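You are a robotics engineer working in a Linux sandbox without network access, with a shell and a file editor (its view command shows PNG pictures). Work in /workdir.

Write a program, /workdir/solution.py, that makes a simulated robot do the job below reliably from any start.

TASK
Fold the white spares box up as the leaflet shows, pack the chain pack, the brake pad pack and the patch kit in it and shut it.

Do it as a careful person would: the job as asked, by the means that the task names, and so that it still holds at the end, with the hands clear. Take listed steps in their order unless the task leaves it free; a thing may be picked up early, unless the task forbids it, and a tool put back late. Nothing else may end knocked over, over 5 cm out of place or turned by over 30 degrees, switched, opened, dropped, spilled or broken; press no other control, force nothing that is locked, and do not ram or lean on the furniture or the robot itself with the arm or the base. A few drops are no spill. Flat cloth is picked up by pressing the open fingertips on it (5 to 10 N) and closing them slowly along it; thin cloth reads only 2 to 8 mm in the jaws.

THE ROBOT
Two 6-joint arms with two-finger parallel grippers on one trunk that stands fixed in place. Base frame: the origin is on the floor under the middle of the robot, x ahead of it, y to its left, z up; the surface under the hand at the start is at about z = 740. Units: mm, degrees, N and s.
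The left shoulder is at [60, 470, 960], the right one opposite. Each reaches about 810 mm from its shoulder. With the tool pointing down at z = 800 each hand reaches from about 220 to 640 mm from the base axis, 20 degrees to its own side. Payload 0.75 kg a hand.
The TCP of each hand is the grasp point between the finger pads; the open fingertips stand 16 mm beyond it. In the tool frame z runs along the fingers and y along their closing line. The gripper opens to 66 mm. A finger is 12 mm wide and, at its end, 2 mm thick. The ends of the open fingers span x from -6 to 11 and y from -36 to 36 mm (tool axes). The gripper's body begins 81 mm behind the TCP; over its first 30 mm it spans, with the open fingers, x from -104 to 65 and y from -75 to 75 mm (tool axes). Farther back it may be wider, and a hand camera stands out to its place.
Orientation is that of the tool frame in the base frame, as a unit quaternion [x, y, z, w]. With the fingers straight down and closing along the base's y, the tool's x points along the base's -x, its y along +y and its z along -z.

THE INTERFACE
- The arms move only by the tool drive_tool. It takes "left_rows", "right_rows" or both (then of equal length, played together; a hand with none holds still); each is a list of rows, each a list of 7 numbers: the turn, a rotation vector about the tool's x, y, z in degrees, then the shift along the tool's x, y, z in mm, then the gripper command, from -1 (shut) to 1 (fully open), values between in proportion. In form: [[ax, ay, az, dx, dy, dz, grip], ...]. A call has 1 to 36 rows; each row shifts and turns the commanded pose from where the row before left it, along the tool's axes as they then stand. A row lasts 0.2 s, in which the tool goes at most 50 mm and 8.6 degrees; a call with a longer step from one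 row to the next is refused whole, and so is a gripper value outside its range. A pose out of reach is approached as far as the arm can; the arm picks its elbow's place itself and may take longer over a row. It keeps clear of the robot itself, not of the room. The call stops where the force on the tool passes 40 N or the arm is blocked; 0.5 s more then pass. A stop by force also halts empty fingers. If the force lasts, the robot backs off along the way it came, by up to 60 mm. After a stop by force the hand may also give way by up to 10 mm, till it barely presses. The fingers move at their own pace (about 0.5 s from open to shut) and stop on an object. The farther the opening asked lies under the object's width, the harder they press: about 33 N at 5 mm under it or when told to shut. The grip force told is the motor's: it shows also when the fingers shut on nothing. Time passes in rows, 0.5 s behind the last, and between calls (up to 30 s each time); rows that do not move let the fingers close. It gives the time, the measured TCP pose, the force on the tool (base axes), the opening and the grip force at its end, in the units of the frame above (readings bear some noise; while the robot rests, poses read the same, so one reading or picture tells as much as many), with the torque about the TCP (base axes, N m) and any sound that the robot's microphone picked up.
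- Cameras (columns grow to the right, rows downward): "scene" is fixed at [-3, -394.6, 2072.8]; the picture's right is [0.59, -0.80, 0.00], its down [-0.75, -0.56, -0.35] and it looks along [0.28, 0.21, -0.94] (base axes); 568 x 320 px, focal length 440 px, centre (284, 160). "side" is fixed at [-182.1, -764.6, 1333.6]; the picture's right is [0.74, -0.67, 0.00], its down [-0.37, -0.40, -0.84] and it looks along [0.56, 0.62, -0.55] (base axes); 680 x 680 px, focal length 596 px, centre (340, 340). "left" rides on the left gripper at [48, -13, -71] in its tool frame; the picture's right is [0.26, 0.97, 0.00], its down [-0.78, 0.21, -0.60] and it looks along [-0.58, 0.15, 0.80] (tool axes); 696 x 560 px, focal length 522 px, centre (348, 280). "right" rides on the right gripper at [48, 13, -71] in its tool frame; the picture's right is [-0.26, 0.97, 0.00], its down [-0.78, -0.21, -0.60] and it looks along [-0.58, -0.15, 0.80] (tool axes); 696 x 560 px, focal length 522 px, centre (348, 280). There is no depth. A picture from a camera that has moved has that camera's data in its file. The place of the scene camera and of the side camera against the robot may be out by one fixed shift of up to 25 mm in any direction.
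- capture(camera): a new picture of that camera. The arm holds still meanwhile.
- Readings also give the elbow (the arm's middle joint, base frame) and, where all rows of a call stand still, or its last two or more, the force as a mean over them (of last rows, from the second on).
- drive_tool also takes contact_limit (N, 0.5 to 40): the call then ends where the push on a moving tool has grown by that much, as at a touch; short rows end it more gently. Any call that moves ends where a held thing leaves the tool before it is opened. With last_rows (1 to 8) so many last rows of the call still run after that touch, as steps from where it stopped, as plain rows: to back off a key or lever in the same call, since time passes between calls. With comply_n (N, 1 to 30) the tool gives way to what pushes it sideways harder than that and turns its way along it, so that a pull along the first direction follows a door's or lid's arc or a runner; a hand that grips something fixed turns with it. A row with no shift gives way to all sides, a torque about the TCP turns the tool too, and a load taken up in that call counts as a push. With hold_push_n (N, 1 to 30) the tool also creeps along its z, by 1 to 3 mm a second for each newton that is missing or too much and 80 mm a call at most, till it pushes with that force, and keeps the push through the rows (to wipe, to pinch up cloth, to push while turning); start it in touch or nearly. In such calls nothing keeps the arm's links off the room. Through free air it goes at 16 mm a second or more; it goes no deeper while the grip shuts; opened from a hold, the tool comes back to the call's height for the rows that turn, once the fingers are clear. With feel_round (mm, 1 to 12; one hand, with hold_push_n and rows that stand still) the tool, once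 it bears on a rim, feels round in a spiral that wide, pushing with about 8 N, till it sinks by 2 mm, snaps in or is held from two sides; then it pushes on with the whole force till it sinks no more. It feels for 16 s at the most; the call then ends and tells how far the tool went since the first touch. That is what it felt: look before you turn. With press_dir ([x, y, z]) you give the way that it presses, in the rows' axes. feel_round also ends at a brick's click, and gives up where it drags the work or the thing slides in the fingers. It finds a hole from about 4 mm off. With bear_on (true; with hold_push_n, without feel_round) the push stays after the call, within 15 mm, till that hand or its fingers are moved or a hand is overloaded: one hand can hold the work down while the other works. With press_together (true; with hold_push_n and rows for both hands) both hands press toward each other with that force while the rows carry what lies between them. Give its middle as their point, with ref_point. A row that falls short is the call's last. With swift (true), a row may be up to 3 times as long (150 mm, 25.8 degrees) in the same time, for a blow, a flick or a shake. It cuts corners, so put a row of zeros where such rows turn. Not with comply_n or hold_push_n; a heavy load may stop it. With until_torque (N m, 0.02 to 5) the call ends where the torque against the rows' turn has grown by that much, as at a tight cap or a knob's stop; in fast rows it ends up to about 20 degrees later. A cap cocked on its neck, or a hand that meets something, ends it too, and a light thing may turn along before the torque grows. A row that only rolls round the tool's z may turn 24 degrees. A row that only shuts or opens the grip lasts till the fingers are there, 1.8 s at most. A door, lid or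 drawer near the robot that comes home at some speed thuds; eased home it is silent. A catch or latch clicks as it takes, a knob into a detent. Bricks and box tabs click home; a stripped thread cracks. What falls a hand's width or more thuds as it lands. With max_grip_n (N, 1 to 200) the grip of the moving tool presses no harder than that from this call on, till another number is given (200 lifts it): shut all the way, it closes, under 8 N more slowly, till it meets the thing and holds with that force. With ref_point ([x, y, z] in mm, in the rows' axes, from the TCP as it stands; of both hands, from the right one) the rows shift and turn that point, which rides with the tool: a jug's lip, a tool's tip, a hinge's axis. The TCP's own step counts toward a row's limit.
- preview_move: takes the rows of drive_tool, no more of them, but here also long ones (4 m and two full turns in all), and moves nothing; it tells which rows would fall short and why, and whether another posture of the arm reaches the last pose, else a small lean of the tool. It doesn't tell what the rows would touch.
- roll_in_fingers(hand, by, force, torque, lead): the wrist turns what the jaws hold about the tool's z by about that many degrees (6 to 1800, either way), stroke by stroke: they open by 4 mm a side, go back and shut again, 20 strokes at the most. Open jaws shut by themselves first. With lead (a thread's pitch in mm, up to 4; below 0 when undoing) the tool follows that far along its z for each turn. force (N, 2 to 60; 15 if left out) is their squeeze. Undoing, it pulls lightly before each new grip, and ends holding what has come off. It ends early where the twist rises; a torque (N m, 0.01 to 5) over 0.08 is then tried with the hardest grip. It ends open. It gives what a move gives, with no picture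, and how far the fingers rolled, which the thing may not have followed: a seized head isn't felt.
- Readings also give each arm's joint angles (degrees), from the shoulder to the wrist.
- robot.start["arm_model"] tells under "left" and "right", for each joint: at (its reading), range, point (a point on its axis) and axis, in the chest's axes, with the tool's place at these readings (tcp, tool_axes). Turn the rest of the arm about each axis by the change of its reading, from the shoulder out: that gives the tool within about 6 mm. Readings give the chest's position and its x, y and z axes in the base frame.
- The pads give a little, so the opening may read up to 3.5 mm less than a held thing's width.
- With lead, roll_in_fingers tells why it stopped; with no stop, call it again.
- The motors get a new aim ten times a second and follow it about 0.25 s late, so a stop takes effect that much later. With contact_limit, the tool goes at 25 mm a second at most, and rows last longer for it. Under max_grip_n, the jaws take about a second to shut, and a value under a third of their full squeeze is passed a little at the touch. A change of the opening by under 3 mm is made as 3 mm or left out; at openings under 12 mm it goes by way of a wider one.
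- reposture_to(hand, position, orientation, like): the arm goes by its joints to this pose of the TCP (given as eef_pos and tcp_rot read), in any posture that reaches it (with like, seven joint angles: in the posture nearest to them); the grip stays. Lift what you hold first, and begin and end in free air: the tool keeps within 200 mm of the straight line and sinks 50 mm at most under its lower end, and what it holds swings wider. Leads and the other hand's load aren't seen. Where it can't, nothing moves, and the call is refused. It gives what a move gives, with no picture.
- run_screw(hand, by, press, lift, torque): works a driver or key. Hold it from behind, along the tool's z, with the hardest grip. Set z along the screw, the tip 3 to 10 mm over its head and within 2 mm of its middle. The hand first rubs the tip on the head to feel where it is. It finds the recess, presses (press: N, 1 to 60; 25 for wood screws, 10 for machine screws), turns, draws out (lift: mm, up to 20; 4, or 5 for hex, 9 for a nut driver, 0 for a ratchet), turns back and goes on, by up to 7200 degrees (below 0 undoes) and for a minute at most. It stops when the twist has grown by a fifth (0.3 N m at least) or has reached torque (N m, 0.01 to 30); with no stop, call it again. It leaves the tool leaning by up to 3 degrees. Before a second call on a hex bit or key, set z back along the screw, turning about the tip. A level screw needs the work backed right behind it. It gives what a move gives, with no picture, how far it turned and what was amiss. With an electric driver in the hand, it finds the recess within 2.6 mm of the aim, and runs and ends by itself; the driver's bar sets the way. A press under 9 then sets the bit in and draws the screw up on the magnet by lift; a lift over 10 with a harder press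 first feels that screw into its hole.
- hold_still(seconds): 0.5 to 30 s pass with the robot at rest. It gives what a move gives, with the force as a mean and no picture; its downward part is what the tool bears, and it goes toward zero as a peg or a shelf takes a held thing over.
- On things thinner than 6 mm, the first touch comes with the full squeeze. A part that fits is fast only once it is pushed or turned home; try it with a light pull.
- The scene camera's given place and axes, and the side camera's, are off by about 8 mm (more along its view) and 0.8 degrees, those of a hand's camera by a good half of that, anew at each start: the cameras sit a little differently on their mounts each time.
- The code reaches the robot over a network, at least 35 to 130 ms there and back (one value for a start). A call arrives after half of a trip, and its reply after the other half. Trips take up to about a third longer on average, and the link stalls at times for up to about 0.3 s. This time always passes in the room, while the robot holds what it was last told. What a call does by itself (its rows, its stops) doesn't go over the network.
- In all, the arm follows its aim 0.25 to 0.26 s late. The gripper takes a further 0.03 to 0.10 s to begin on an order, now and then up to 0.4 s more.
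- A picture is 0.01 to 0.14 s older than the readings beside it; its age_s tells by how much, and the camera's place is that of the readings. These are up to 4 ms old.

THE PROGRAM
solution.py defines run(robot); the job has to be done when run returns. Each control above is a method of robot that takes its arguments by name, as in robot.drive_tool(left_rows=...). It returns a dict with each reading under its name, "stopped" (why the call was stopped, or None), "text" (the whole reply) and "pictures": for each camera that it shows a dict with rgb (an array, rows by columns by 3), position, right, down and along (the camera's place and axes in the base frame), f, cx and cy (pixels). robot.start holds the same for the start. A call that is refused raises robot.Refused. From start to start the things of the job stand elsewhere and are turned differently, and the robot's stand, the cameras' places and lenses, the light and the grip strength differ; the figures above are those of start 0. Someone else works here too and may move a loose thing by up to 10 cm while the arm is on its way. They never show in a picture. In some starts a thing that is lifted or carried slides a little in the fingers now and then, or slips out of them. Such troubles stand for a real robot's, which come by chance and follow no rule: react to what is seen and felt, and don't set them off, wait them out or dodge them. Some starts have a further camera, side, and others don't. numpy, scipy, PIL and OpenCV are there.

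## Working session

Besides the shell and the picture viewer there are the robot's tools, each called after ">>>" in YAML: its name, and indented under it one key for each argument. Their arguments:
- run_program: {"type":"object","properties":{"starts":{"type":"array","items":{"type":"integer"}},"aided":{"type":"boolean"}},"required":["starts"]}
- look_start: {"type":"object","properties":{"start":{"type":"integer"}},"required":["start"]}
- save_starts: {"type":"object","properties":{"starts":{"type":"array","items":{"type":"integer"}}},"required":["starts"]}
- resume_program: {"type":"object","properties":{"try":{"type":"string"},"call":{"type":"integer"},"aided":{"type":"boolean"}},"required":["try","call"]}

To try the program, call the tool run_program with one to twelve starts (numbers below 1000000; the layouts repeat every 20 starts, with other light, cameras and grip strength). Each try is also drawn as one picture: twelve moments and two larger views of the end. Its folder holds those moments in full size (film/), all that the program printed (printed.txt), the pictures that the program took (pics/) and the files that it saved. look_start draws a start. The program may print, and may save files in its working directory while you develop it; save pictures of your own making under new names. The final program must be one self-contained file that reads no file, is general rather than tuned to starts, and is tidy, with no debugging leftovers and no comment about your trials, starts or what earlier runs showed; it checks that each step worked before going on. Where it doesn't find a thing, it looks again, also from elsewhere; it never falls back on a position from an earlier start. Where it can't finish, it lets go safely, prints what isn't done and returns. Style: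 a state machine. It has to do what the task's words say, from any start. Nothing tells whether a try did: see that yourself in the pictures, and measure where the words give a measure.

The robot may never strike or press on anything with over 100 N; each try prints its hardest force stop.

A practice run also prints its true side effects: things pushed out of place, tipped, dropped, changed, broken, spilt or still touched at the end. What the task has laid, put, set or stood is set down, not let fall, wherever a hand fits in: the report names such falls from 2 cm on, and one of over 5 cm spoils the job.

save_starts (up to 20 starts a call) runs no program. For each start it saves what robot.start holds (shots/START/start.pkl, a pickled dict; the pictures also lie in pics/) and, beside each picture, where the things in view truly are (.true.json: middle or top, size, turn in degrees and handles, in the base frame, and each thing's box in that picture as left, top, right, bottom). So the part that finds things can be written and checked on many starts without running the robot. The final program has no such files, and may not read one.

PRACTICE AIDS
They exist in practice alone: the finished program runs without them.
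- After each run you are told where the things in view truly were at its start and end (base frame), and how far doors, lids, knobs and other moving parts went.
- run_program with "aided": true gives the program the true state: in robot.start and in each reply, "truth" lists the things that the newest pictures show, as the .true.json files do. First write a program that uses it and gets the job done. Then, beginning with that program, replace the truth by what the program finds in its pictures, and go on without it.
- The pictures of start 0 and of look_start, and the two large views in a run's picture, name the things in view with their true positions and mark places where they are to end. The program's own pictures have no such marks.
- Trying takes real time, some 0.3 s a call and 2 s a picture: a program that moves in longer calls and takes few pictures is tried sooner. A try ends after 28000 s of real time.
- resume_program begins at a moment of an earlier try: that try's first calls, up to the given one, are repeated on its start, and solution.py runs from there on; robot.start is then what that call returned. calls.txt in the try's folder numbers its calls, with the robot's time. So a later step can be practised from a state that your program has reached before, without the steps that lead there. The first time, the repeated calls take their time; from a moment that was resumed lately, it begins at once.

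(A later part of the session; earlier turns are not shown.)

```bash
cd /workdir/dev; cat e_hinge.py; cat f_folds.py
```

```text
# ---------------------------------------------------------------- working a crease

LENGTH = {"far side": 53.5, "near side": 53.5, "far wing": 45.2, "near wing": 45.2, "flap": 46.0, "inner": 55.4,
          "front": 61.0}
GRASP_AT = {"far side": (0, 30, -30), "near side": (0, 30, -30), "far wing": (17,), "near wing": (-17,),
            "flap": (0, 30, -30), "inner": (0,), "front": (0,)}
SET_SHARE = 0.6                 # of the angle at which a crease is held for some seconds, this much stays
LEVEL = -2.8                    # the lean at which one open fingertip stands on card and the other on the bench


def creases_of(name):
    """The two creases of the front wall's rim lie so close together that they are worked as one."""
    return ("rim", "inner") if name == "inner" else (name,)


def bend(box, name):
    return sum(box[crease] for crease in creases_of(name))


def sprung_back(name, peak):
    return max(0.0, 0.577 * (peak - 14.8 * len(creases_of(name))))


class Hinge:
    """The plane across a crease: `out` along the unfolded panel, `up` from its parent, `along` the crease."""

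    def __init__(self, box, name, along=0.0, flip=1, slant=0.0):
        first = creases_of(name)[0]
        point, self.axis = box.crease(first)
        self.up = box.placed[PANELS[first][0]][0][:, 2]
        self.out = np.cross(self.up, self.axis)
        self.origin = point + self.axis * along + self.out * (RIM / 2 if name == "inner" else 0)
        self.outer, self.inner, self.slant = flip, -flip, slant

    def at(self, out, up):
        return self.origin + self.out * out + self.up * up

    def polar(self, radius, angle):
        return self.at(radius * cos(angle), radius * sin(angle))

    def axes(self, lean):
        """Fingers that close across the crease, the hand leaning toward the parent by this angle."""
        across = self.out * cos(lean) + self.up * sin(lean)
        return rot(across, self.slant) @ frame(self.out * sin(lean) - self.up * cos(lean), self.outer * across)

    def thumb(self, inset, lean, gap, height=0.0, press=0.0, pull=0.0, **options):
        """The inner fingertip on the parent panel, this far from the crease."""
        return Pose(self.at(-inset, CARD / 2 + height), self.axes(lean), gap, self.inner,
                    -self.up * press - self.out * pull, **options)


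def gap_on_edge(length, inset, angle, lean):
    """The opening at which the outer finger keeps the hold that it took on the edge of a panel at this angle."""
    depth = length * sin(angle)
    across = depth + inset * sin(lean)
    return inset * cos(lean) + np.sqrt(max(0.0, length ** 2 - across ** 2)) - 0.1 * depth


def fold_over_path(length, angle, goal):
    """The thumb's inset, and the leans and openings that take the outer fingertip round the crease toward the goal."""
    inset = min(length + 5, FULL_GAP - 5.5 - length * (cos(angle) - 0.1 * sin(angle)))
    first, last = FULL_GAP - inset, np.clip(0.55 * inset, 17, 26)
    path, peak = [], angle
    for turn in np.linspace(0, goal, 17)[1:]:
        radius = first + (last - first) * min(1, turn / 90)
        tip = vec(inset + radius * cos(turn) + CARD / 2 * sin(turn), radius * sin(turn) - CARD / 2 * (1 + cos(turn)))
        lean, gap = np.degrees(np.arctan2(tip[1], tip[0])), min(FULL_GAP, np.linalg.norm(tip))
        edge = vec(inset + length * cos(turn), length * sin(turn))
        if lean > 48 or gap < 14 or edge @ (cos(lean) - 0.1 * sin(lean), sin(lean) + 0.1 * cos(lean)) < 2:
            break
        path.append((lean, gap))
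        peak = turn
    return inset, path, peak


def pinch(box, panel, spot, toward, flip, gap=0.0, sink=0.0, **options):
    """A finger on each face of a panel, their tips at a spot of the flat blank and pointing `toward` in its plane."""
    R = box.placed[panel][0]
    return Pose(box.at(*spot, CARD / 2, panel) - sink * EZ, frame(R @ vec(*toward, 0), flip * R[:, 2]), gap, **options)


def backed_off(pose, distance, pace=25.0):
    return pose.shifted(-distance * pose.R[:, 2], pace)


def leaning(hand, tip, tilt, spin=0.0):
    """Fingers that point down and, by this tilt, away from the hand's shoulder."""
    away = unit((tip - SHOULDER[hand]) * (1, 1, 0))
    return frame(away * sin(tilt) - EZ * cos(tilt), np.cross(EZ, away)) @ rot(EZ, spin)


# ---------------------------------------------------------------- folding

SAFE = BENCH + 115              # fingertips at this height pass over everything but the raised lid
STATION = vec(390, -222)        # here the right hand reaches every edge of the blank, clear of stand and leaflet


class Folds:
    """The ways of folding a crease and of moving the blank."""

    def __init__(self, body, sight):
        self.body, self.sight, self.arms = body, sight, body.arms

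    def approach(self, hand, plan, ways, height=100):
        """Picks the easiest way for plan(box, *way), looks from above its first pose, and returns that way."""
        costs = []
        for toll, *way in ways:
            poses = plan(self.sight.box, *way)
            costs.append(toll + self.arms[hand].strain([poses[0].shifted(height * EZ)] + poses))
        if min(costs) == np.inf:
            raise Setback("the place is out of reach")
        way = ways[int(np.argmin(costs))][1:]
        log(f'[{min(costs):.0f}', *way, ']') #dev
        self.body.travel(hand, plan(self.sight.box, *way)[0].shifted(height * EZ), SAFE)
        self.sight.look(hand)
        return way

    def over_crease(self, name, plan):
        ways = [(abs(along) / 3 + 4 * abs(slant), along, flip, slant)
                for along in GRASP_AT[name] for flip in (1, -1) for slant in (0, 10, -10)]
        way = self.approach("right", lambda box, *way: plan(Hinge(box, name, *way), bend(box, name)), ways)
        return Hinge(self.sight.box, name, *way), bend(self.sight.box, name)

    def expect(self, name, angle, doubt=8):
        for crease in creases_of(name):
            self.sight.expect(crease, angle / len(creases_of(name)), doubt / len(creases_of(name)))

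    def thumb_stroke(self, name):
        """One fingertip pins the parent panel, the other nips the free edge, and the hand rolls about the first."""
        arm, work, length = self.arms["right"], self.body.work, LENGTH[name]
        top, press = 44, 24
        hinge, angle = self.over_crease(name, lambda h, _: [h.thumb(8, LEVEL, FULL_GAP), h.thumb(8, top, 40)])
        margin, aside = (-1.5, 12 + angle / 5) if name == "front" else (4.5, angle / 5)
        inset = min(FULL_GAP - margin - gap_on_edge(length, 0, angle, 0), 11 + angle / 3)
        gap = gap_on_edge(length, inset, angle, LEVEL)
        wide = min(FULL_GAP, gap + 5 + angle / 8)
        self.sight.stirred(6, 1.5)
        self.body.move("right", hinge.thumb(inset - aside, LEVEL, wide, (70 if name == "front" else 22) + length * sin(angle)),
                       hinge.thumb(inset - aside, LEVEL, wide, 10, pace=12), hinge.thumb(inset, LEVEL, wide, 6, pace=6))
        work("right", hinge.thumb(inset, LEVEL, wide, pace=4), hinge.thumb(inset, LEVEL, wide, press=press),
             hinge.thumb(inset, LEVEL, gap, press=press, grip=wide), hinge.thumb(inset, LEVEL, gap, press=press, grip=gap - 14),
             max_grip_n=12)
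        slid = gap - arm.gap
        log(f'{angle:.0f}:g?{gap:.0f}'); where(self, hinge, name) #dev
        leans = np.linspace(LEVEL, top, 9)[1:]
        gaps = [gap_on_edge(length, inset, angle, lean) - slid for lean in leans]
        work("right", *(hinge.thumb(inset, lean, g, press=press - lean / 7, grip=max(0, g - 9)) for lean, g in zip(leans, gaps)))
        where(self, hinge, name) #dev
        peak = top + np.degrees(np.arcsin(min(1, (inset - slid) * sin(top) / length + sin(angle))))
        held = arm.squeeze > 5 or angle > 20
        self.expect(name, max(angle, sprung_back(name, peak)) if held else angle + 4)
        work("right", hinge.thumb(inset, top, arm.gap, press=5, grip=arm.gap),
             *(hinge.thumb(inset, top - 10 * t, arm.gap + (FULL_GAP - arm.gap) * t, press=4) for t in (0.25, 0.5, 0.75, 1, 1)),
             hinge.thumb(inset, top - 15, FULL_GAP, 15), hinge.thumb(inset, 5, FULL_GAP, 60), max_grip_n=200)

    def fold_over(self, name, goal):
        """One fingertip pins the parent panel while the other goes round the crease, behind the raised panel."""
        def plan(hinge, angle):
            inset, path, _ = fold_over_path(LENGTH[name], angle, goal)
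            return [hinge.thumb(inset, lean, gap, press=16) for lean, gap in [(0, FULL_GAP)] + path]
        hinge, angle = self.over_crease(name, plan)
        inset, path, peak = fold_over_path(LENGTH[name], angle, goal)
        poses = plan(hinge, angle)
        self.sight.stirred(6, 1.5)
        self.expect(name, max(angle, SET_SHARE * (peak - 10)))
        self.body.move("right", hinge.thumb(inset - 8, 0, FULL_GAP, 60), hinge.thumb(inset - 8, 0, FULL_GAP, 15, pace=15),
                       hinge.thumb(inset, 0, FULL_GAP, 7, pace=6))
        self.body.work("right", hinge.thumb(inset, 0, FULL_GAP, pace=4), *poses, poses[-1], max_grip_n=200)
        self.body.dwell(9)
        log(f'a{inset:.0f} pk{peak:.0f}'); where(self, hinge, name) #dev
        self.body.work("right", *(hinge.thumb(inset, lean, gap, press=8) for lean, gap in path[-2:5:-2]),
                       hinge.thumb(inset, 15, FULL_GAP, press=4), hinge.thumb(inset, 5, FULL_GAP, 60))

    def pinch_and_lean(self, name, goal, lift=-4.0):
        """Takes a raised panel by its faces and swings it about its crease."""
        radius = 22

        def held(hinge, angle, gap=0.0, sink=0.0, **options):
            return Pose(hinge.polar(radius, angle) + sink * EZ, hinge.axes(angle - 90), gap, **options)

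        def plan(hinge, angle):
            lean = np.clip(angle - 62, -30, 0)
            tip = hinge.at(LENGTH[name] * cos(angle) + 9 + (LENGTH[name] * sin(angle) - 19) * np.tan(np.radians(lean)), 19)
            return [Pose(tip, hinge.axes(lean), 50, hinge.outer), held(hinge, lean + 90, pace=5),
                    held(hinge, lean + 90, sink=-2, grip=0)] + [
                held(hinge, a, sink=lift * min(1, (a - lean - 90) / 40), grip=0, pace=14) for a in np.linspace(lean + 95, goal, 6)]
        hinge, angle = self.over_crease(name, plan)
        poses = plan(hinge, angle)
        self.sight.stirred(8, 2.5)
        self.body.move("right", backed_off(poses[0], 55), backed_off(poses[0], 0, 12))
        self.body.work("right", *poses[1:3], max_grip_n=200)
        where(self, hinge, name) #dev
        if not 0.8 < self.arms["right"].gap < 6:
            raise Setback(f"the {name} is not between the fingers")
        self.body.work("right", *poses[3:])
        self.body.dwell(14)
        where(self, hinge, name) #dev
        rest = SET_SHARE * goal
        self.sight.expect(name, rest, 8)
        self.body.work("right", *(held(hinge, a, grip=0, pace=14) for a in np.linspace(goal, rest + 5, 4)),
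                       held(hinge, rest + 5, grip=24))
        self.body.move("right", backed_off(held(hinge, rest + 5, 24), 60))

    def shove(self, target, spot=(0, 0)):
        """Drags the blank to a place by pressing on its base."""
        def plan(box, spin):
            R, start = rot(EZ, spin) @ DOWN, box.at(*spot, CARD)
            shift = np.r_[target - box.origin[:2], 0]
            drag = 6 * unit(shift)
            return [Pose(start, R, 0), Pose(start, R, 0, push=-12 * EZ), Pose(start + shift, R, 0, push=drag - 12 * EZ, pace=12),
                    Pose(start + shift, R, 0, push=-3 * EZ)]
        poses = plan(self.sight.box, *self.approach("right", plan, [(abs(s) / 10, s) for s in (0, 90, -90)]))
        self.body.move("right", poses[0].shifted(10 * EZ))
        self.body.work("right", poses[0].shifted(0, 5), *poses[1:])
        for name, value in zip("xy", target):
            self.sight.expect(name, value, 6)
        self.sight.stirred(0, 2)
        self.body.move("right", poses[-1].shifted(70 * EZ))

    def take(self, hand, pose, shut):
        """Slides the open fingers onto a panel and shuts them."""
        self.body.move(hand, backed_off(pose, 45), backed_off(pose, 0, 12))
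        self.body.work(hand, Pose(shut.tip(), shut.R, 14, pace=6), Pose(shut.tip(), shut.R, 14, grip=0), max_grip_n=200)
        self.arms[hand].aim = shut
        log(f'g{self.arms[hand].gap:.1f}') #dev
        if not 0.8 < self.arms[hand].gap < 7:
            raise Setback("the card is not between the fingers")

    def let_go(self, hand, pose, gap=20):
        self.body.work(hand, pose, Pose(pose.tip(), pose.R, gap, grip=gap))
        self.body.move(hand, backed_off(Pose(pose.tip(), pose.R, gap), 55))

    def carry(self, x, y, yaw):
        """Moves the box on the bench by one of its side walls."""
        def plan(box, s, along, flip, slant):
            name = "far side" if s > 0 else "near side"
            def hold(box, **options):
                return pinch(box, name, (s * 126, along), (-s * cos(slant), sin(slant)), flip, **options)
            held = box.but({name: max(box[name], 80)})
            there = held.but({"x": x, "y": y, "yaw": yaw})
            return [hold(box.but({name: (box[name] + held[name]) / 2}), gap=32), hold(held, grip=0), hold(there, grip=0, pace=12)]
        ways = [(abs(slant) + abs(along) / 4 + 20 * (along > 0), s, along, flip, slant) for s in (1, -1) for along in (-40, 0, 40)
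                for flip in (1, -1) for slant in (0, 15, 30) if self.sight.box["far side" if s > 0 else "near side"] > 55]
        way = self.approach("right", plan, ways)
        beside, held, there = plan(self.sight.box, *way)
        self.sight.stirred(6, 2)
        self.take("right", beside, held)
        for name, value, doubt in (("x", x, 5), ("y", y, 5), ("yaw", yaw, 2.5)):
            self.sight.expect(name, value, doubt)
        self.let_go("right", there, 30)

    def hold_down(self, hand, spot, panel="base", force=12, tilts=(0, 10, 20, 30)):
        """Leaves a hand's shut fingertips pressing on a flat panel."""
        def plan(box, tilt, spin):
            tip = box.at(*spot, CARD, panel)
            return [Pose(tip, leaning(hand, tip, tilt, spin), 0)]
        way = self.approach(hand, plan, [(k * 10 + abs(spin) / 3, tilt, spin) for k, tilt in enumerate(tilts) for spin in (0, 90, -90)])
        pose, = plan(self.sight.box, *way)
        self.body.move(hand, pose.shifted(12 * EZ))
        self.body.work(hand, pose.shifted(0, 5), Pose(pose.tip(), pose.R, 0, push=-force * EZ))

    def lift_off(self, hand, height=70):
        self.body.move(hand, self.arms[hand].aim.shifted(height * EZ))

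    def fold_ear(self, name):
        """Takes an ear by its top edge and turns it well past the right angle, since it springs back."""
        side, goal = PANELS[name][0], 150
        s, t = (1 if "far" in name else -1), (1 if "front" in name else -1)

        def plan(box, upright, flip):
            def hold(wall, angle, **options):
                return pinch(box.but({side: wall, name: angle}), name, (s * 137, t * (EAR_V + 33)), (-s, 0), flip, **options)
            wall = max(upright, box[side])
            return [hold((box[side] + wall) / 2, box[name], gap=30)] + [
                hold(wall, angle, grip=0, pace=20) for angle in np.r_[np.linspace(box[name], goal, 9), 125, 105, 90]]
        way = self.approach("right", plan, [(abs(upright - 80), upright, flip) for upright in (80, 87) for flip in (1, -1)])
        beside, *held = plan(self.sight.box, *way)
        self.sight.stirred(2, 0.7)
        self.take("right", beside, held[0])
        self.sight.expect(name, 87, 6)
        self.body.work("right", *held[1:-3])
        self.body.dwell(9)
        log(f'{self.body.robot.T[name]:.0f} g{self.arms["right"].gap:.1f}') #dev
        self.body.work("right", *held[-3:-1])
        self.let_go("right", held[-1])

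    def hold_base(self, v=-28, force=16):
        """Leaves the right hand's open fingertips pressing on the base, the hand leaning toward the lid."""
        def plan(box, lean):
            return [Pose(box.at(0, v, CARD), frame(box.v * sin(lean) - EZ * cos(lean), box.u), 60)]
        pose, = plan(self.sight.box, *self.approach("right", plan, [(0, 26), (20, 18)]))
        self.body.move("right", pose.shifted(12 * EZ))
        self.body.work("right", pose.shifted(0, 5), Pose(pose.tip(), pose.R, pose.gap, push=-force * EZ))

    def roll_front(self):
        """The left hand pushes the front wall up, turns the inner wall down over the ears and squeezes its tabs home."""
        def plan(box, along, flip, slant):
            hinge, steepest = Hinge(box, "front", along, flip), -46
            poses = [Pose(box.but({"front": angle}).at(along, HALF_V + 34, 0, "front"), hinge.axes(steepest), FULL_GAP,
                          hinge.outer, -3 * hinge.out * (angle > 70), pace=12) for angle in np.linspace(box["front"] - 14, 84, 8)]
            for t in np.linspace(0, 1, 10):
                rolled = box.but({"front": 81 + 7 * t ** 2, "rim": box["rim"] + (60 - box["rim"]) * t ** 3,
                                  "inner": box["inner"] + (118 - box["inner"]) * t + 70 * t * (1 - t)})
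                behind = rolled.at(along, HALF_V + 30 - 16 * t, 0, "front")
                across = behind - rolled.at(along, HALF_V + WALL + RIM + 40 + 5 * t, 0, "inner")
                hinge.slant, lean = slant * t, np.degrees(np.arctan2(across @ hinge.up, across @ hinge.out))
                poses.append(Pose(behind, hinge.axes(np.clip(lean, steepest, -2)), max(14, np.linalg.norm(across)), hinge.outer,
                                  -2 * hinge.out - 6 * t * hinge.up, pace=6))
            return [poses[0].shifted(35 * hinge.out + 12 * hinge.up)] + poses
        ways = [(abs(slant) + abs(along) / 3, along, flip, slant)
                for along in (0, -20) for flip in (1, -1) for slant in (0, -10, -20)]
        poses = plan(self.sight.box, *self.approach("left", plan, ways))
        self.sight.stirred(5, 2)
        self.body.move("left", poses[0])
        def show(k): T = self.body.robot.T; log('\n', k, brief(T), f'g{self.arms["left"].gap:.1f} N{self.arms["left"].squeeze:.0f}', self.arms['left'].force, self.sight.box.R.T @ (self.arms['left'].pose().tip(0) - vec(T['x'], T['y'], 740)), self.body.heard) #dev
        self.body.work("left", *poses[1:9], max_grip_n=200)
        show(-1) #dev
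        self.body.work("left", *poses[9:13])
        show(-1) #dev
        self.body.work("left", *poses[13:])
        show(0) #dev
        R, box = poses[-1].R, self.sight.box
        foot = poses[-1].tip()
        self.body.work("left", Pose(foot, R, 10, grip=0, push=-5 * EZ), Pose(foot, R, 10, grip=0, push=-5 * EZ))
        show(2) #dev
        self.body.dwell(3); self.body.robot.capture(camera='left')
        show(3) #dev
        self.body.work("left", Pose(foot, R, 10, grip=0), max_grip_n=10)
        self.lift_off("right", 85)
        show(4) #dev
        ridge = self.arms["left"].pose().tip()
        top = box.at(66, (ridge - box.origin) @ box.v - 1, 60)
        axes = frame(box.v * sin(12) - EZ * cos(12), box.u)
        self.body.move("right", Pose(top + 25 * EZ - 40 * box.v, axes, 0), Pose(top + 12 * EZ, axes, 0, pace=10))
        for force in (10, 20, 28):
            self.body.work("right", Pose(top, axes, 0, push=-force * EZ, pace=5))
            self.body.dwell(2); self.body.robot.capture(camera='right')
            show(force); log(self.arms['right'].force, self.arms['right'].pose().tip() - top) #dev
        self.body.work("left", Pose(foot, R, 10, grip=0), max_grip_n=200)
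        self.body.dwell(2); self.body.robot.capture(camera='side')
        show(5) #dev
        self.body.work("left", Pose(foot, R, 10, grip=18))
        self.body.dwell(2); self.body.robot.capture(camera='right')
        show(6) #dev
        self.let_go("left", Pose(foot, R, 18, grip=18), 24)
        self.body.work("right", Pose(top, axes, 0))
```

```bash
cd /workdir/dev; cat dbg.py; cat y1.py; cat build.sh; cat scan.py; cat crops.py; cat d_sight.py
```

```text
# ---- development helpers
import base64, json, pickle, time, zlib
from PIL import Image
np.set_printoptions(suppress=True, precision=1, linewidth=200)
TRUE_NAMES = {'front wall': 'front', 'wall top': 'rim', 'inner wall': 'inner', 'back wall': 'back', 'lid': 'lid', 'lid flap': 'flap',
              'left side': 'far side', 'right side': 'near side', 'left front ear': 'far front ear', 'left back ear': 'far back ear',
              'right front ear': 'near front ear', 'right back ear': 'near back ear', 'left lid wing': 'far wing', 'right lid wing': 'near wing'}
SHORT = {n: ''.join(w[0] for w in n.split()).upper() if ' ' in n else n for n in CREASES}
def true_values(things):
    v = {}; piv = {}
    for t in things or []:
        n = t['name'].replace('white spares box', '').strip()
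        if n == '' and 'centre' in t:
            v.update(x=t['centre'][0], y=t['centre'][1], yaw=wrap(t['yaw'] + 180), tilt=t['tilt'])
        elif n in TRUE_NAMES: v[TRUE_NAMES[n]] = t['now']; piv[TRUE_NAMES[n]] = np.array(t['pivot'])
    if 'x' in v and not v['tilt']:
        b = Box(**{k: x for k, x in v.items() if k != 'tilt'})
        P = [(b.crease(n)[0][:2], p[:2], b.crease(n)[1][:2]) for n, p in piv.items() if n in ('front', 'back', 'far side', 'near side') or
             (abs(v.get('back', 9)) + abs(v.get('lid', 9)) < 1 and n in ('lid', 'flap', 'far wing', 'near wing'))]
        A = [[1, 0, 0], [0, 1, 0], [0, 0, 1]]; y = [0, 0, 0]
        for m, p, a in P:
            d = m - b.origin[:2]
            for nrm in [vec(-a[1], a[0])] + ([a] if abs((p - m) @ a) < 3 else []):
                A.append([*nrm, np.radians(nrm @ (-d[1], d[0]))]); y.append((p - m) @ nrm)
        s = np.linalg.lstsq(np.array(A), np.array(y), rcond=None)[0]
        v['x'] += s[0]; v['y'] += s[1]; v['yaw'] += s[2]
    return v
def brief(v):
    return ' '.join(f"{SHORT.get(k,k)}={x:.0f}" for k, x in v.items() if k in ('x', 'y', 'yaw') or (k not in ('z','roll','pitch') and abs(x) > 1.5))
def overlay(view, fit, name=None):
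    im = np.ascontiguousarray((view.rgb * np.where(view.hidden > 0, .7, 1)[..., None]).astype(np.uint8))
    e, hit = fit.edges, fit.hit
    for i, q in enumerate(view.project(place(fit.box, e.panel, e.flat))):
        c = ((255, 0, 0) if e.polarity[i] else (255, 0, 255)) if not hit[i] else (0, 200, 0) if e.polarity[i] else (0, 120, 255)
        cv2.circle(im, (int(q[0]), int(q[1])), 2 if view.rgb.shape[0] > 400 else 0, c, -1)
    if name: Image.fromarray(im).save(name)
    return im


class Spy:
    """Wraps the robot: keeps the newest truth and counts calls."""
    def __init__(s, robot):
        s.r = robot; s.start = robot.start; s.Refused = robot.Refused; s.T = {}; s.last = robot.start; s.things = {}; s.n = 0; s.pic = None
        s.see(robot.start)
    def see(s, reply):
        s.fresh = true_values(reply.get('truth')); s.T.update(s.fresh)
        for t in reply.get('truth') or []: s.things[t['name']] = t
        return reply
    def capture(s, camera): s.n += 1; r = s.see(s.r.capture(camera=camera)); s.pic = r['pictures'][camera]; return r
    def drive_tool(s, **k): s.n += 1; s.last = s.see(s.r.drive_tool(**k)); return s.last
    def hold_still(s, **k): s.n += 1; s.last = s.see(s.r.hold_still(**k)); return s.last
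    def reposture_to(s, **k): s.n += 1; s.last = s.see(s.r.reposture_to(**k)); return s.last
    def __getattr__(s, n): return getattr(s.r, n)

def state_of(job):
    S = job.sight
    return dict(n=job.body.robot.n, T=dict(job.body.robot.T), sight={k: copy.deepcopy(v) for k, v in S.__dict__.items() if k not in ('body', 'look')},
                job={k: copy.deepcopy(v) for k, v in job.__dict__.items() if isinstance(v, (dict, list, set, int, float, str, tuple, np.ndarray)) and k not in ('arms',)},
                arms={h: {k: (dict(v.__dict__) if k == 'aim' else copy.deepcopy(v)) for k, v in a.__dict__.items()} for h, a in job.body.arms.items()})
def load_state(job, st):
    job.body.robot.n = st['n']; job.body.robot.T = {**st['T'], **job.body.robot.T}; job.sight.__dict__.update(st['sight']); job.__dict__.update(st['job'])
    for h, a in job.body.arms.items():
        for k, v in st['arms'][h].items():
            if k == 'aim': a.aim.__dict__.update(v)
            else: setattr(a, k, v)
def checkpoint(job, name):
    pickle.dump(state_of(job), open(f'ck_{name}.pkl', 'wb')); print(f'== {name} @{job.body.robot.n} t={job.body.robot.last["time_s"]:.0f}', brief(job.body.robot.T))
def restore(job):
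    if 'CKPT' in globals(): load_state(job, pickle.loads(zlib.decompress(base64.b64decode(CKPT)))); return True
def take_truth(job):
    S = job.sight
    for k, x in job.body.robot.T.items():
        if k in ('x', 'y', 'yaw'):
            if abs(S.box[k] - x) > (4 if k != 'yaw' else 1.5) or S.doubt(k) > 3: S.expect(k, x, 3 if k != 'yaw' else 1)
        elif k != 'tilt' and (abs(S.box[k] - x) > 1 or S.doubt(k) > 2): S.expect(k, x, 1.5)
def watch(job, fix=True):
    """Logs each look; with the truth at hand, (fix) starts it from the truth, and reports its errors."""
    S, r, look = job.sight, job.body.robot, job.sight.look
    def spy_look(camera, *a, **k):
        st = state_of(job); capture = r.capture; shot = capture(camera=camera); r.capture = lambda camera: shot
        if fix and r.n > 4: take_truth(job)
        try: fit = look(camera, *a, **k)
        finally: del r.capture
        pic = {k: (cv2.imencode('.png', v)[1] if k == 'rgb' else v) for k, v in r.pic.items()}
        pickle.dump(dict(state=st, camera=camera, args=(a, k), pic=pic, T=dict(r.T), ok=bool(fit)), open(f'look_{r.n:03d}.pkl', 'wb'))
        err = {k: S.box[k] - x for k, x in r.T.items() if k != 'tilt' and abs(S.box[k] - x) > max(4 if k in 'xy' else 1.2 if k == 'yaw' else 4, 3 * S.doubt(k))}
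        if not fit or err: log(f'<{r.n}{camera[0]}', 'NOFIT' if not fit else ' '.join(f'{SHORT.get(k,k)}{x:+.0f}' for k, x in err.items()), '>')
        return fit or (fix and bool(r.T))
    S.look = spy_look
LOG = []
def log(*a): LOG.append(' '.join(str(x) for x in a))
def flush(*a): print(*a, *LOG); LOG.clear()
def where(self, H, name):
    arm = self.arms['right']; d = arm.pose().tip(H.inner) - H.origin
    T = self.body.robot.T; extra = f"{T['front']:.0f},{T['rim']:.0f},{T['inner']:.0f}" if name in ('inner', 'front') else f"{T.get(name, -1):.0f}"
    log(f"{extra}/g{arm.gap:.0f}/N{arm.squeeze:.0f}/A{d@H.out:.0f}/F{arm.force[2]:.0f}")
PARK=Pose(vec(300,250,950),DOWN,66)
class Job:
    def __init__(s, robot):
        s.body = Body(robot); s.sight = Sight(s.body); s.arms = s.body.arms; s.folds = Folds(s.body, s.sight)
    def survey(job):
        S, body = job.sight, job.body
        S.look('scene',(200,180,12),(6,3,2)); [S.learn_mount(h) for h in HANDS]; S.look('right',(56,9,8),(32,16,8,4,3))
        [body.anchor(h) for h in HANDS]
        for u,v,spin in ((0,190,0),(-40,200,70),(0,200,-60)):
            tip=S.box.at(u,v,150); body.travel('left',Pose(tip,leaning('left',tip,22,spin),66),890); S.look('left',(24,4,6))
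        body.travel('left',PARK,900)
        for u,v,spin in ((20,60,90),(20,-120,-80),(-40,0,0)):
            body.travel('right',Pose(S.box.at(u,v,170),rot(EZ,spin)@DOWN,66),900)
            S.look('right',(24,4,6))
def attempt(job,f,*a):
    r=job.body.robot; body=job.body
    try: f(*a)
    except Setback as e:
        log('!!',str(e)[:70])
        for h in HANDS:
            p=body.arms[h].pose()
            if p.tip()[2]<830:
                p=Pose(p.tip(),p.R,p.gap,grip=min(66,p.gap+15)); body.work(h,p,p.shifted(-p.R[:,2]*50),max_grip_n=200); body.anchor(h)
        job.sight.stirred(10,2)
    flush(f.__name__[:5],a[0],'->',r.T.get(a[0]) if isinstance(a[0],str) else brief(r.T))
def recentre(job,target=STATION,tol=12,yaw=0):
    T=job.body.robot.T
    off=np.hypot(T['x']-target[0],T['y']-target[1])>tol
    if max(T['far side'],T['near side'])>55:
        if off or abs(T['yaw']-yaw)>5: attempt(job,job.folds.carry,*target,yaw)
    elif off: attempt(job,job.folds.shove,target)
def run(robot):
    job=Job(Spy(robot)); watch(job); r=job.body.robot; F=job.folds
    restore(job); T=r.T
    try: F.roll_front()
    except Setback as e: print(e); return
    finally: flush()
    F.lift_off('left'); F.lift_off('right'); job.body.travel('left',PARK,900)
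    r.capture(camera='side')
    checkpoint(job,'rolled')
#!/bin/bash
# build.sh extra.py [checkpoint.pkl]
cd /workdir/dev; cat [a-h]_*.py dbg.py $1 > ../solution.py
if [ -n "$2" ]; then python3 - $2 <<'P' >> ../solution.py
import sys,base64,zlib,pickle
d=open('/workdir/runs/'+sys.argv[1],'rb').read(); print('CKPT =',base64.b64encode(zlib.compress(d))); print('resume at call',pickle.loads(d)['n'],file=sys.stderr)
P
fi
python3 -m py_compile ../solution.py
"""offline reach scans: cost(op,args,box)"""
import sys,glob,types
src=''.join(open(f).read() for f in sorted(glob.glob('/workdir/dev/[a-h]_*.py'))+['/workdir/dev/dbg.py']); exec(compile(src,'sol','exec'))
class Got(Exception): pass
def arm(h):
    a=Arm.__new__(Arm); a.hand=h; return a
def cost(op,args,box):
    F=Folds.__new__(Folds); F.arms={h:arm(h) for h in HANDS}; F.sight=types.SimpleNamespace(box=box)
    def travel(*a): raise Got()
    F.body=types.SimpleNamespace(travel=travel,work=None); LOG.clear()
    try: getattr(F,op)(*args)
    except Got: return LOG[-1].strip('[] ')
    except Setback: return '-'
def table(ops,base,xs,ys,yaws=(0,)):
    for x in xs:
        for y in ys:
            for yaw in yaws:
                print(x,y,yaw,' | '.join(cost(op,a,Box(**{**base,'x':x,'y':y,'yaw':yaw})).ljust(14) for op,*a in ops))
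def plans(op,args,box):
    """the plan and ways of an op"""
    F=Folds.__new__(Folds); F.arms={h:arm(h) for h in HANDS}; F.sight=types.SimpleNamespace(box=box); F.body=types.SimpleNamespace(work=None); out=[]
    def ap(hand,plan,ways,height=100): out.extend([hand,plan,ways,height]); raise Got()
    F.approach=ap
    try: getattr(F,op)(*args)
    except Got: return out
def why(op,args,box):
    hand,plan,ways,height=plans(op,args,box); A=arm(hand)
    for toll,*way in ways:
        P=plan(box,*way); P=[P[0].shifted(height*EZ)]+P; c=A.strain(P)
        if c<np.inf: q=A.follow(P); print(way,round(c),'q',q.min(0).round(),q.max(0).round()); continue
        k=next(k for k in range(1,len(P)+1) if A.follow(P[:k]) is None)-1
        q=joints_for(hand,P[k].tcp,P[k].R); q0=A.follow(P[:k]) if k else None
        print(way,'fails at',k,'of',len(P),None if q is None else q.round(),'prev',None if q0 is None else q0[-1].round(),(GRIPPER_BODY[hand]@P[k].R.T+P[k].tcp)[:,2].min().round())
"""crops.py run camera first last x0 y0 x1 y1 scale cols -> /tmp/a.png"""
import sys,glob
from PIL import Image,ImageDraw
run,cam,a,b=sys.argv[1:5]; box=tuple(map(int,sys.argv[5:9])); sc=float(sys.argv[9]); cols=int(sys.argv[10])
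fs=sorted(glob.glob(f'/workdir/runs/{run}/pics/*{cam}.png'))[int(a):(int(b) or None)]
ims=[Image.open(f).convert('RGB').crop(box) for f in fs]; ims=[i.resize((int(i.width*sc),int(i.height*sc)),Image.LANCZOS) for i in ims]
w,h=ims[0].size; W=Image.new('RGB',(w*cols,h*((len(ims)+cols-1)//cols)))
for k,i in enumerate(ims): ImageDraw.Draw(i).text((3,3),fs[k].split('/')[-1],fill=(255,255,0)); W.paste(i,(k%cols*w,k//cols*h))
W.save('/tmp/a.png')


# ---------------------------------------------------------------- keeping track of the box

class Sight:
    """What is believed of the box, of the arms' joint offsets and of the fixed cameras' errors."""

    def __init__(self, body):
        self.body = body
        doubts = np.r_[500, 500, 0.5, 0.05, 0.05, 180, np.full(len(CREASES), 0.1),
                       np.tile(vec(0.6, 1.0, 1.0, 2.5, 2.5, 2.5), 2), np.tile(vec(15, 15, 18, 0.8, 0.8, 0.8), 2)]
        self.values, self.covariance = np.zeros(len(doubts)), np.diag(doubts ** 2)
        self.values[:3] = 400, -200, BENCH
        self.mounts = dict(MOUNT)
        self.last_q = {hand: arm.read_q for hand, arm in body.arms.items()}

    @property
    def box(self):
        return box_of(self.values)

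    def doubt(self, name):
        k = BOX_VALUES.index(name)
        return np.sqrt(self.covariance[k, k])

    def expect(self, name, value, doubt):
        """Forgets what was known of a value of the box in favour of this guess."""
        k = BOX_VALUES.index(name)
        self.covariance[k], self.covariance[:, k] = 0, 0
        self.values[k], self.covariance[k, k] = value, doubt ** 2

    def stirred(self, shift, turn):
        """Allows for the box having slid by about this much."""
        for name, doubt in (("x", shift), ("y", shift), ("yaw", turn)):
            k = BOX_VALUES.index(name)
            self.covariance[k, k] += doubt ** 2

    def learn_mount(self, hand):
        picture = self.body.robot.capture(camera=hand)["pictures"][hand]
        mount, share = find_mount(hand, picture, self.body.arms[hand].gap)
        if share > 0.6:
            self.mounts[hand] = mount
        return share > 0.6

    def view(self, camera):
        """A new picture, posed as believed, and how that pose follows the camera's six values."""
        picture = self.body.robot.capture(camera=camera)["pictures"][camera]
        return self.posed(camera, picture)

    def posed(self, camera, picture):
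        if camera in HANDS:
            arm = self.body.arms[camera]
            p, R = chain(camera, arm.q)[:2]
            turn, place_in_tool = self.mounts[camera]
            view = View(picture, R @ turn, p + R @ place_in_tool, p, (0.4, 0.15))
            basis = jacobian(camera, arm.q)
        else:
            error = self.values[OF_CAMERA[camera]]
            axes = np.column_stack([picture[key] for key in ("right", "down", "along")])
            view = View(picture, from_rotvec(error[3:]) @ axes, picture["position"] + error[:3], doubt=(0.3, 0.02))
            basis = np.eye(6)
        for hand, arm in self.body.arms.items():
            p, R = chain(hand, arm.q)[:2]
            parts = gripper_parts(hand, arm.gap)
            if hand == camera:
                view.hide([part @ R.T + p for part in parts[:4]], 8)
            else:
                view.hide([part @ R.T + p for part in parts] + arm_parts(hand, arm.q), 10 if camera in HANDS else 4)
        return view, basis

    def drift(self, hand):
        """The offsets change a little with the posture."""
        q = self.body.arms[hand].read_q
        k = np.arange(len(self.values))[OF_CAMERA[hand]]
        self.covariance[k, k] += (min(1.0, abs(q - self.last_q[hand]).max() / 40) * vec(0.05, 0.1, 0.1, 0.3, 0.3, 0.3)) ** 2
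        self.last_q[hand] = q

    def accept(self, fit):
        self.values, self.covariance = fit.values, fit.covariance
        for hand, arm in self.body.arms.items():
            arm.recalibrate(self.values[OF_CAMERA[hand]])

    def fit(self, camera, view, basis, search=None, reaches=(24, 12, 6, 3)):
        start = self.values.copy()
        if search:
            view.correct(np.zeros(6))
            start[[0, 1, 5]] += search_bench(self.box, view, *search)
        return Fit(self.values, self.covariance, view, camera, basis, start, reaches)

    def look(self, camera, search=None, reaches=(24, 12, 6, 3)):
        """Updates the belief from a new picture; returns the fit if the picture bears it out."""
        if camera in HANDS:
            self.drift(camera)
        view, basis = self.view(camera)
        fit = self.fit(camera, view, basis, search, reaches)
        if fit.count >= 25 and fit.share >= 0.7:
            self.accept(fit)
            return fit
        return None
```

```bash
cd /workdir; ls runs | tail -8; ls runs/045_start0 runs/045_start0/pics | head -60; cat runs/045_start0/printed.txt | tail -30; cat dev/b_vision.py
```

```text
038_start0
039_start0
040_start0
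041_start0
042_start0
043_start0
044_start0
045_start0
runs/045_start0:
calls.txt
film
film.png
look_217.pkl
pics
printed.txt
solution.py

runs/045_start0/pics:
263_left.json
263_left.png
270_left.json
270_left.png
a pose is out of reach
[107 -20 1 -10 ] 
 -1 x=347 y=-143 yaw=-3 front=82 FS=82 NS=82 rim=3 inner=93 FFE=88 FBE=88 NFE=88 NBE=88 g66.1 N0 [-2.9 10.   0.3] [-18.5  63.1  56.8]  
 -1 x=347 y=-143 yaw=-3 front=89 FS=82 NS=82 rim=4 inner=111 FFE=89 FBE=88 NFE=89 NBE=88 g41.3 N1 [-2.8  8.   3.3] [-16.8  65.1  38.9]  
 0 x=347 y=-143 yaw=-3 front=90 FS=85 NS=85 rim=28 inner=117 FFE=90 FBE=88 NFE=90 NBE=88 g25.2 N28 [-1.5  8.  18.3] [-15.3  70.7  32.5]  
 2 x=347 y=-143 yaw=-3 front=90 FS=86 NS=86 rim=33 inner=119 FFE=90 FBE=88 NFE=90 NBE=88 g21.3 N28 [-3.8  7.9 20.7] [-15.8  71.8  33. ]  
 3 x=348 y=-143 yaw=-3 front=91 FS=88 NS=88 rim=57 inner=122 FFE=90 FBE=88 NFE=90 NBE=88 g8.4 N21 [-4.5 14.5 20.6] [-15.7  77.9  28.1]  
 4 x=347 y=-148 yaw=-3 front=90 FS=88 NS=88 rim=59 inner=121 FFE=90 FBE=88 NFE=90 NBE=88 g8.4 N21 [-2.   6.5 11.6] [-15.   79.   26.7] 


# ---------------------------------------------------------------- pictures

def sample(image, pixels, order=1):
    return map_coordinates(image, [pixels[..., 1] - 0.5, pixels[..., 0] - 0.5], order=order, cval=np.nan)


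class View:
    """A picture with its camera's pose, which is uncertain by `doubt` (mm, degrees) about `pivot`."""

    def __init__(self, picture, R, position, pivot=None, doubt=(3.0, 0.5)):
        self.rgb = picture["rgb"].astype(np.float32)
        self.f, self.centre = picture["f"], vec(picture["cx"], picture["cy"])
        self.R0, self.position0 = R, np.asarray(position, float)
        self.pivot = self.position0 if pivot is None else pivot
        self.doubt = np.repeat(np.asarray(doubt, float), 3)
        self.hidden = np.zeros(self.rgb.shape[:2], np.float32)
        self.card = cv2.GaussianBlur(np.log(self.rgb[..., 2] + 25), (0, 0), 0.8)
        self.correct(np.zeros(6))

    def correct(self, error):
        self.error = error
        turn = from_rotvec(error[3:])
        self.R = turn @ self.R0
        self.position = self.pivot + turn @ (self.position0 - self.pivot) + error[:3]

    def project(self, points):
        c = (points - self.position) @ self.R
        return self.centre + self.f * c[..., :2] / np.maximum(c[..., 2:], 1.0)

    def on_plane(self, pixels, z):
        pixels = (np.asarray(pixels, float) - self.centre) / self.f
        rays = np.concatenate([pixels, np.ones(pixels.shape[:-1] + (1,))], -1) @ self.R.T
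        return self.position + rays * (z - self.position[2]) / rays[..., 2:]

    def hide(self, parts, margin):
        """Marks what these convex parts cover."""
        mask = np.zeros(self.hidden.shape, np.uint8)
        for part in parts:
            depth = (part - self.position) @ self.R[:, 2] - 8
            ahead, behind = np.flatnonzero(depth > 0), np.flatnonzero(depth <= 0)
            if len(ahead):
                cuts = [part[i] + (part[j] - part[i]) * depth[i] / (depth[i] - depth[j]) for i in ahead for j in behind]
                pixels = self.project(np.vstack([part[ahead], *cuts])).clip(-2e4, 2e4)
                cv2.fillConvexPoly(mask, cv2.convexHull(pixels.astype(np.int32)), 1)
        self.hidden = np.maximum(self.hidden, cv2.dilate(mask, np.ones((2 * margin + 1,) * 2, np.uint8)))

    def shows(self, pixels):
        return sample(self.hidden, pixels, 0) == 0


def edge_peaks(image, pixels, normals, reach, polarity):
    """The three strongest steps along each normal: their offsets and strengths."""
    offsets = np.arange(-reach - 1, reach + 1.1, 0.5 if reach < 12 else 1.0)
    step = offsets[1] - offsets[0]
    slope = np.gradient(sample(image, pixels[:, None] + normals[:, None] * offsets[:, None]), step, axis=1)
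    slope = np.nan_to_num(np.where(polarity[:, None] == 0, abs(slope), slope * polarity[:, None]))
    before, here, after = slope[:, :-2], slope[:, 1:-1], slope[:, 2:]
    peaks = np.where((here > before) & (here >= after) & (here > 0), here, 0)
    best = np.argsort(-peaks, axis=1)[:, :3]
    before, here, after, strength = (np.take_along_axis(a, best, 1) for a in (before, here, after, peaks))
    shift = 0.5 * (before - after) / np.minimum(before - 2 * here + after, -1e-9)
    return offsets[1:-1][best] + step * shift.clip(-1, 1), strength


# ---------------------------------------------------------------- where a hand's camera really sits

MOUNT = {hand: (frame(vec(-0.5772, -0.153 * s, 0.8021), vec(-0.7753, -0.2057 * s, -0.5971)), vec(48.1, 12.7 * s, -70.7))
         for hand, s in MIRROR.items()}
FINGER_EDGES = [((5.8, 0.18, 16.68), (-0.7, 0.08, 16.48)), ((7.8, 3.1, 14.7), (13.7, 14.7, -13.3)),
                ((-3.1, 0.3, 14.0), (-14.7, 3.5, -18.6))]


def find_mount(hand, picture, gap):
    """The camera's pose in the tool frame, from the outlines of the open fingers, and the share that fits."""
    t = np.linspace(0, 1, 12)[:, None]
    points = np.vstack([np.add(a, np.subtract(b, a) * t) for a, b in FINGER_EDGES]) + (0, gap / 2, 0)
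    along = np.repeat([unit(np.subtract(b, a)) for a, b in FINGER_EDGES], len(t), 0)
    points, along = (np.vstack([a * (1, -1, 1), a]) for a in (points, along))
    view = View(picture, *MOUNT[hand], doubt=(3.5, 0.4))
    bright = cv2.GaussianBlur(np.log(view.rgb.max(2) + 25), (0, 0), 0.8)
    pixels = view.project(points)
    middles = np.repeat(pixels.reshape(2, -1, 2).mean(1), len(points) // 2, 0)
    normals = unit((view.project(points + 0.1 * along) - pixels)[:, ::-1] * (-1, 1))
    normals *= np.sign(((pixels - middles) * normals).sum(1))[:, None]
    coarse = cv2.GaussianBlur(bright, (0, 0), 2.5)
    shifts = cuboid(*[np.arange(-12, 12.1, 1.0)] * 3)
    tried = view.project(points[::2] - shifts[:, None])
    steps = np.nan_to_num(sample(coarse, tried + 4 * normals[::2]) - sample(coarse, tried - 4 * normals[::2]))
    view.correct(np.r_[shifts[np.tanh(3 * steps).sum(1).argmax()], 0, 0, 0])
    for reach in (10, 5, 3):
        pixels = view.project(points)
        offsets, strength = edge_peaks(bright, pixels, normals, reach, np.ones(len(points)))
        found = pixels + normals * offsets[:, :1]
        for _ in range(4):
            miss = ((found - view.project(points)) * normals).sum(1)
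            weight = (strength[:, 0] > 0.02) / (1 + (4 * miss / reach) ** 2) ** 2 / 0.4 ** 2
            J = view_jacobian(view, points, pixel_gradient(view, points, normals))
            H = J.T @ (J * weight[:, None]) + np.diag(view.doubt ** -2)
            view.correct(view.error + np.linalg.solve(H, J.T @ (weight * miss) - view.error / view.doubt ** 2))
    return (view.R, view.position), np.mean((abs(miss) < 1.2) & (strength[:, 0] > 0.02))


def pixel_gradient(view, points, normals):
    """How far each point's picture moves along its normal when the point moves."""
    c = (points - view.position) @ view.R
    inward = -(normals * c[:, :2]).sum(1) / c[:, 2]
    return np.column_stack([normals, inward]) * (view.f / c[:, 2:]) @ view.R.T


def view_jacobian(view, points, gradient):
    return -np.hstack([gradient, np.radians(np.cross(points - view.pivot, gradient))])


# ---------------------------------------------------------------- fitting the box to pictures

def make_edge_points():
    """Points along the panels' outlines: panel, flat place, outward direction and the crease they lie on, if any."""
    rows = []
    for index, (name, (_, _, _, outline)) in enumerate(PANELS.items()):
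        creases = [c for c in CREASES if c == name or PANELS[c][0] == name]
        for loop in [outline] + (SLOTS if name == "base" else []):
            for a, b in zip(loop, np.roll(loop, -1, 0)):
                length, along = np.linalg.norm(b - a), unit(b - a)
                on = [c for c in creases if max(abs(np.cross(vec(*p, CARD / 2) - PANELS[c][1], PANELS[c][2])[2])
                                                for p in (a, b)) < 0.1]
                if length > 8:
                    for t in np.linspace(3, length - 3, max(2, int(length / 5))):
                        rows.append((index, *(a + along * t), along[1], -along[0], CREASES.index(on[0]) if on else -1))
    rows = np.array(rows)
    flat = np.column_stack([rows[:, 1:3], np.full(len(rows), CARD / 2)])
    return rows[:, 0].astype(int), flat, np.column_stack([rows[:, 3:5], np.zeros(len(rows))]), rows[:, 5].astype(int)


EDGE_PANEL, EDGE_FLAT, EDGE_OUT, EDGE_CREASE = make_edge_points()


def carries(crease, panel):
    return panel is not None and (panel == crease or carries(crease, PANELS[panel][0]))


CARRIED = {crease: np.array([carries(crease, panel) for panel in PANELS]) for crease in CREASES}


def inside(outline, points):
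    a, b = outline, np.roll(outline, -1, 0)
    x, y = points[:, :1], points[:, 1:2]
    crosses = (a[:, 1] > y) != (b[:, 1] > y)
    return (crosses & (x < a[:, 0] + (y - a[:, 1]) * (b[:, 0] - a[:, 0]) / (b[:, 1] - a[:, 1] + 1e-9))).sum(1) % 2 == 1


def first_hit(box, eye, targets):
    """For each ray from the eye through a target: how far beyond the target it meets card, and which panel."""
    distance = np.linalg.norm(targets - eye, axis=1)
    rays = (targets - eye) / distance[:, None]
    nearest, which = np.full(len(targets), np.inf), np.full(len(targets), -1)
    for index, (name, (R, t)) in enumerate(box.placed.items()):
        start, local = (eye - t) @ R, rays @ R
        outline = PANELS[name][3]
        for w in (0, CARD):
            length = (w - start[2]) / np.where(abs(local[:, 2]) < 1e-6, 1e-6, local[:, 2])
            spot = start[:2] + local[:, :2] * length[:, None]
            hit = (length > 0) & (length < nearest) & (spot > outline.min(0)).all(1) & (spot < outline.max(0)).all(1)
            hit[hit] = inside(outline, spot[hit])
            if name == "base":
                hit[hit] = ~(inside(SLOTS[0], spot[hit]) | inside(SLOTS[1], spot[hit]))
            nearest[hit], which[hit] = length[hit], index
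    return nearest - distance, which


def place(box, panels, flat):
    R, t = (np.array(a)[panels] for a in zip(*box.placed.values()))
    return np.einsum("nij,nj->ni", R, flat) + t


class Edges:
    """The outlines of the box's faces that a view should show."""

    def __init__(self, box, view, everywhere=False):
        panel, flat, out, crease = EDGE_PANEL, EDGE_FLAT, EDGE_OUT, EDGE_CREASE
        middle = place(box, panel, flat)
        outward = place(box, panel, flat + out) - middle
        up = place(box, panel, flat + EZ) - middle
        to_eye = unit(view.position - middle)
        facing = (up * to_eye).sum(1)
        flat = flat + EZ * (np.sign(facing) * CARD / 2)[:, None]
        points = place(box, panel, flat)
        pixels = view.project(points)
        keep = (abs(facing) > 0.06) & ((points - view.position) @ view.R[:, 2] > 20) & (crease < 0)
        keep &= everywhere | view.shows(pixels)
        panel, flat, points, pixels, outward, up, to_eye = (a[keep] for a in (panel, flat, points, pixels, outward, up, to_eye))
        normals = unit((view.project(points + np.cross(up, outward)) - pixels)[:, ::-1] * (-1, 1))
        normals *= np.sign(((view.project(points + outward) - pixels) * normals).sum(1))[:, None]
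        clear = first_hit(box, view.position, points - 0.6 * outward)[0] > -1.0
        across = unit(outward - to_eye * (outward * to_eye).sum(1)[:, None])
        beyond, behind = first_hit(box, view.position, points + 1.2 * across)
        cut_face = (outward * to_eye).sum(1) > 0.3
        clear &= beyond > -2.0
        clear &= (behind < 0) | (behind == panel) | (beyond > 4) | cut_face
        self.polarity = np.where((behind < 0) | cut_face, -1, 0)[clear]
        self.panel, self.flat, self.points, self.outward, self.pixels, self.normals = (
            a[clear] for a in (panel, flat, points, across, pixels, normals))


def box_jacobian(box, panels, points, gradient):
    columns = [gradient, np.radians(np.cross(points - box.origin, gradient))]
    for name in CREASES:
        point, axis = box.crease(name)
        columns.append(np.radians((np.cross(axis, points - point) * gradient).sum(1)) * CARRIED[name][panels])
    return np.column_stack(columns)


def search_bench(box, view, reach, turn, step):
    """The place on the bench, within this reach and turn, where the box's outline fits the picture best."""
    edges = Edges(box, view, everywhere=True)
    chosen = np.flatnonzero(edges.polarity)
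    chosen = chosen[::max(1, len(chosen) // 120)]
    points, outward = edges.points[chosen] - box.origin, edges.outward[chosen]
    depth = max(100.0, (box.origin - view.position) @ view.R[:, 2])
    blurred = cv2.GaussianBlur(view.card, (0, 0), max(0.8, 0.45 * step * view.f / depth))
    blurred[view.hidden > 0] = np.nan
    offsets = np.arange(-(reach // step), reach // step + 1) * step
    shifts = cuboid(offsets, offsets, (0,))
    best = (-np.inf, None)
    turn_step = step / 3.5
    for angle in np.arange(-(turn // turn_step), turn // turn_step + 1) * turn_step:
        R = rot(EZ, angle)
        within, without = (sample(blurred, view.project(box.origin + (points + side * outward) @ R.T + shifts[:, None]), 0)
                           for side in (-step, step))
        scores = np.nan_to_num(np.tanh(4 * (within - without)) - 0.25).sum(1)
        if scores.max() > best[0]:
            best = (scores.max(), vec(*shifts[scores.argmax(), :2], angle))
    return best[1]


BOX_VALUES = Box.POSE + CREASES
CAMERAS = HANDS + ("scene", "side")
OF_CAMERA = {name: slice(len(BOX_VALUES) + 6 * k, len(BOX_VALUES) + 6 * k + 6) for k, name in enumerate(CAMERAS)}


def box_of(values):
    return Box(**dict(zip(BOX_VALUES, values)))


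class Fit:
    """Refines a belief (the box's values and the cameras' errors, with their covariance) on one picture's edges.

    `basis` turns a change of the camera's six values into a change of the view's pose.
    """

    def __init__(self, values, covariance, view, camera, basis, start, reaches):
        count, own = len(values), OF_CAMERA[camera]
        prior = np.diag(np.r_[np.zeros(count), view.doubt ** -2.0])
        prior[:count, :count] = np.linalg.inv(covariance)
        x = np.r_[start - values, np.zeros(6)]
        self.box = box_of(start)
        view.correct(basis @ x[own])
        for reach in reaches:
            edges = Edges(self.box, view)
            offsets, strength = edge_peaks(view.card, edges.pixels, edges.normals, reach, edges.polarity)
            ends = edges.pixels[:, None] + edges.normals[:, None] * offsets[..., None]
            strength = np.where(view.shows(ends), np.clip((strength - 0.006) / 0.03, 0, 1), 0)
            slack = 0.4 * view.f / np.linalg.norm(edges.points - view.position, axis=1)
            for scale in reach * vec(0.6, 0.45, 0.33, 0.25, 0.2):
                points = place(self.box, edges.panel, edges.flat)
                misses = offsets - ((view.project(points) - edges.pixels) * edges.normals).sum(1)[:, None]
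                spread = np.hypot(scale, slack)
                weights = strength / (1 + (misses / spread[:, None]) ** 2) ** 2
                best = weights.argmax(1)[:, None]
                miss, weight, seen = (np.take_along_axis(a, best, 1)[:, 0] for a in (misses, weights, strength))
                weight = weight / (2 * spread) ** 2
                gradient = pixel_gradient(view, points, edges.normals)
                J = np.zeros((len(points), count + 6))
                J[:, :len(BOX_VALUES)] = box_jacobian(self.box, edges.panel, points, gradient)
                J[:, count:] = view_jacobian(view, points, gradient)
                J[:, own] = J[:, count:] @ basis
                H = prior + J.T @ (J * weight[:, None])
                x = x + np.linalg.solve(H, J.T @ (weight * miss) - prior @ x)
                self.box = box_of(values + x[:count])
                view.correct(basis @ x[own] + x[count:])
        self.values, self.covariance = values + x[:count], np.linalg.inv(H)[:count, :count]
        self.edges, self.hit = edges, (abs(miss) < 1.0 + 1.5 * slack) & (seen > 0.1)
        self.surprise = x @ prior @ x
        outline = edges.polarity != 0
        self.count = int(self.hit[outline].sum())
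        self.share = self.count / max(1, outline.sum())

    def support(self, panel):
        """How many edge points of what hangs on this crease were found, and how many were looked for."""
        hit = self.hit[CARRIED[panel][self.edges.panel]]
        return int(hit.sum()), len(hit)
```

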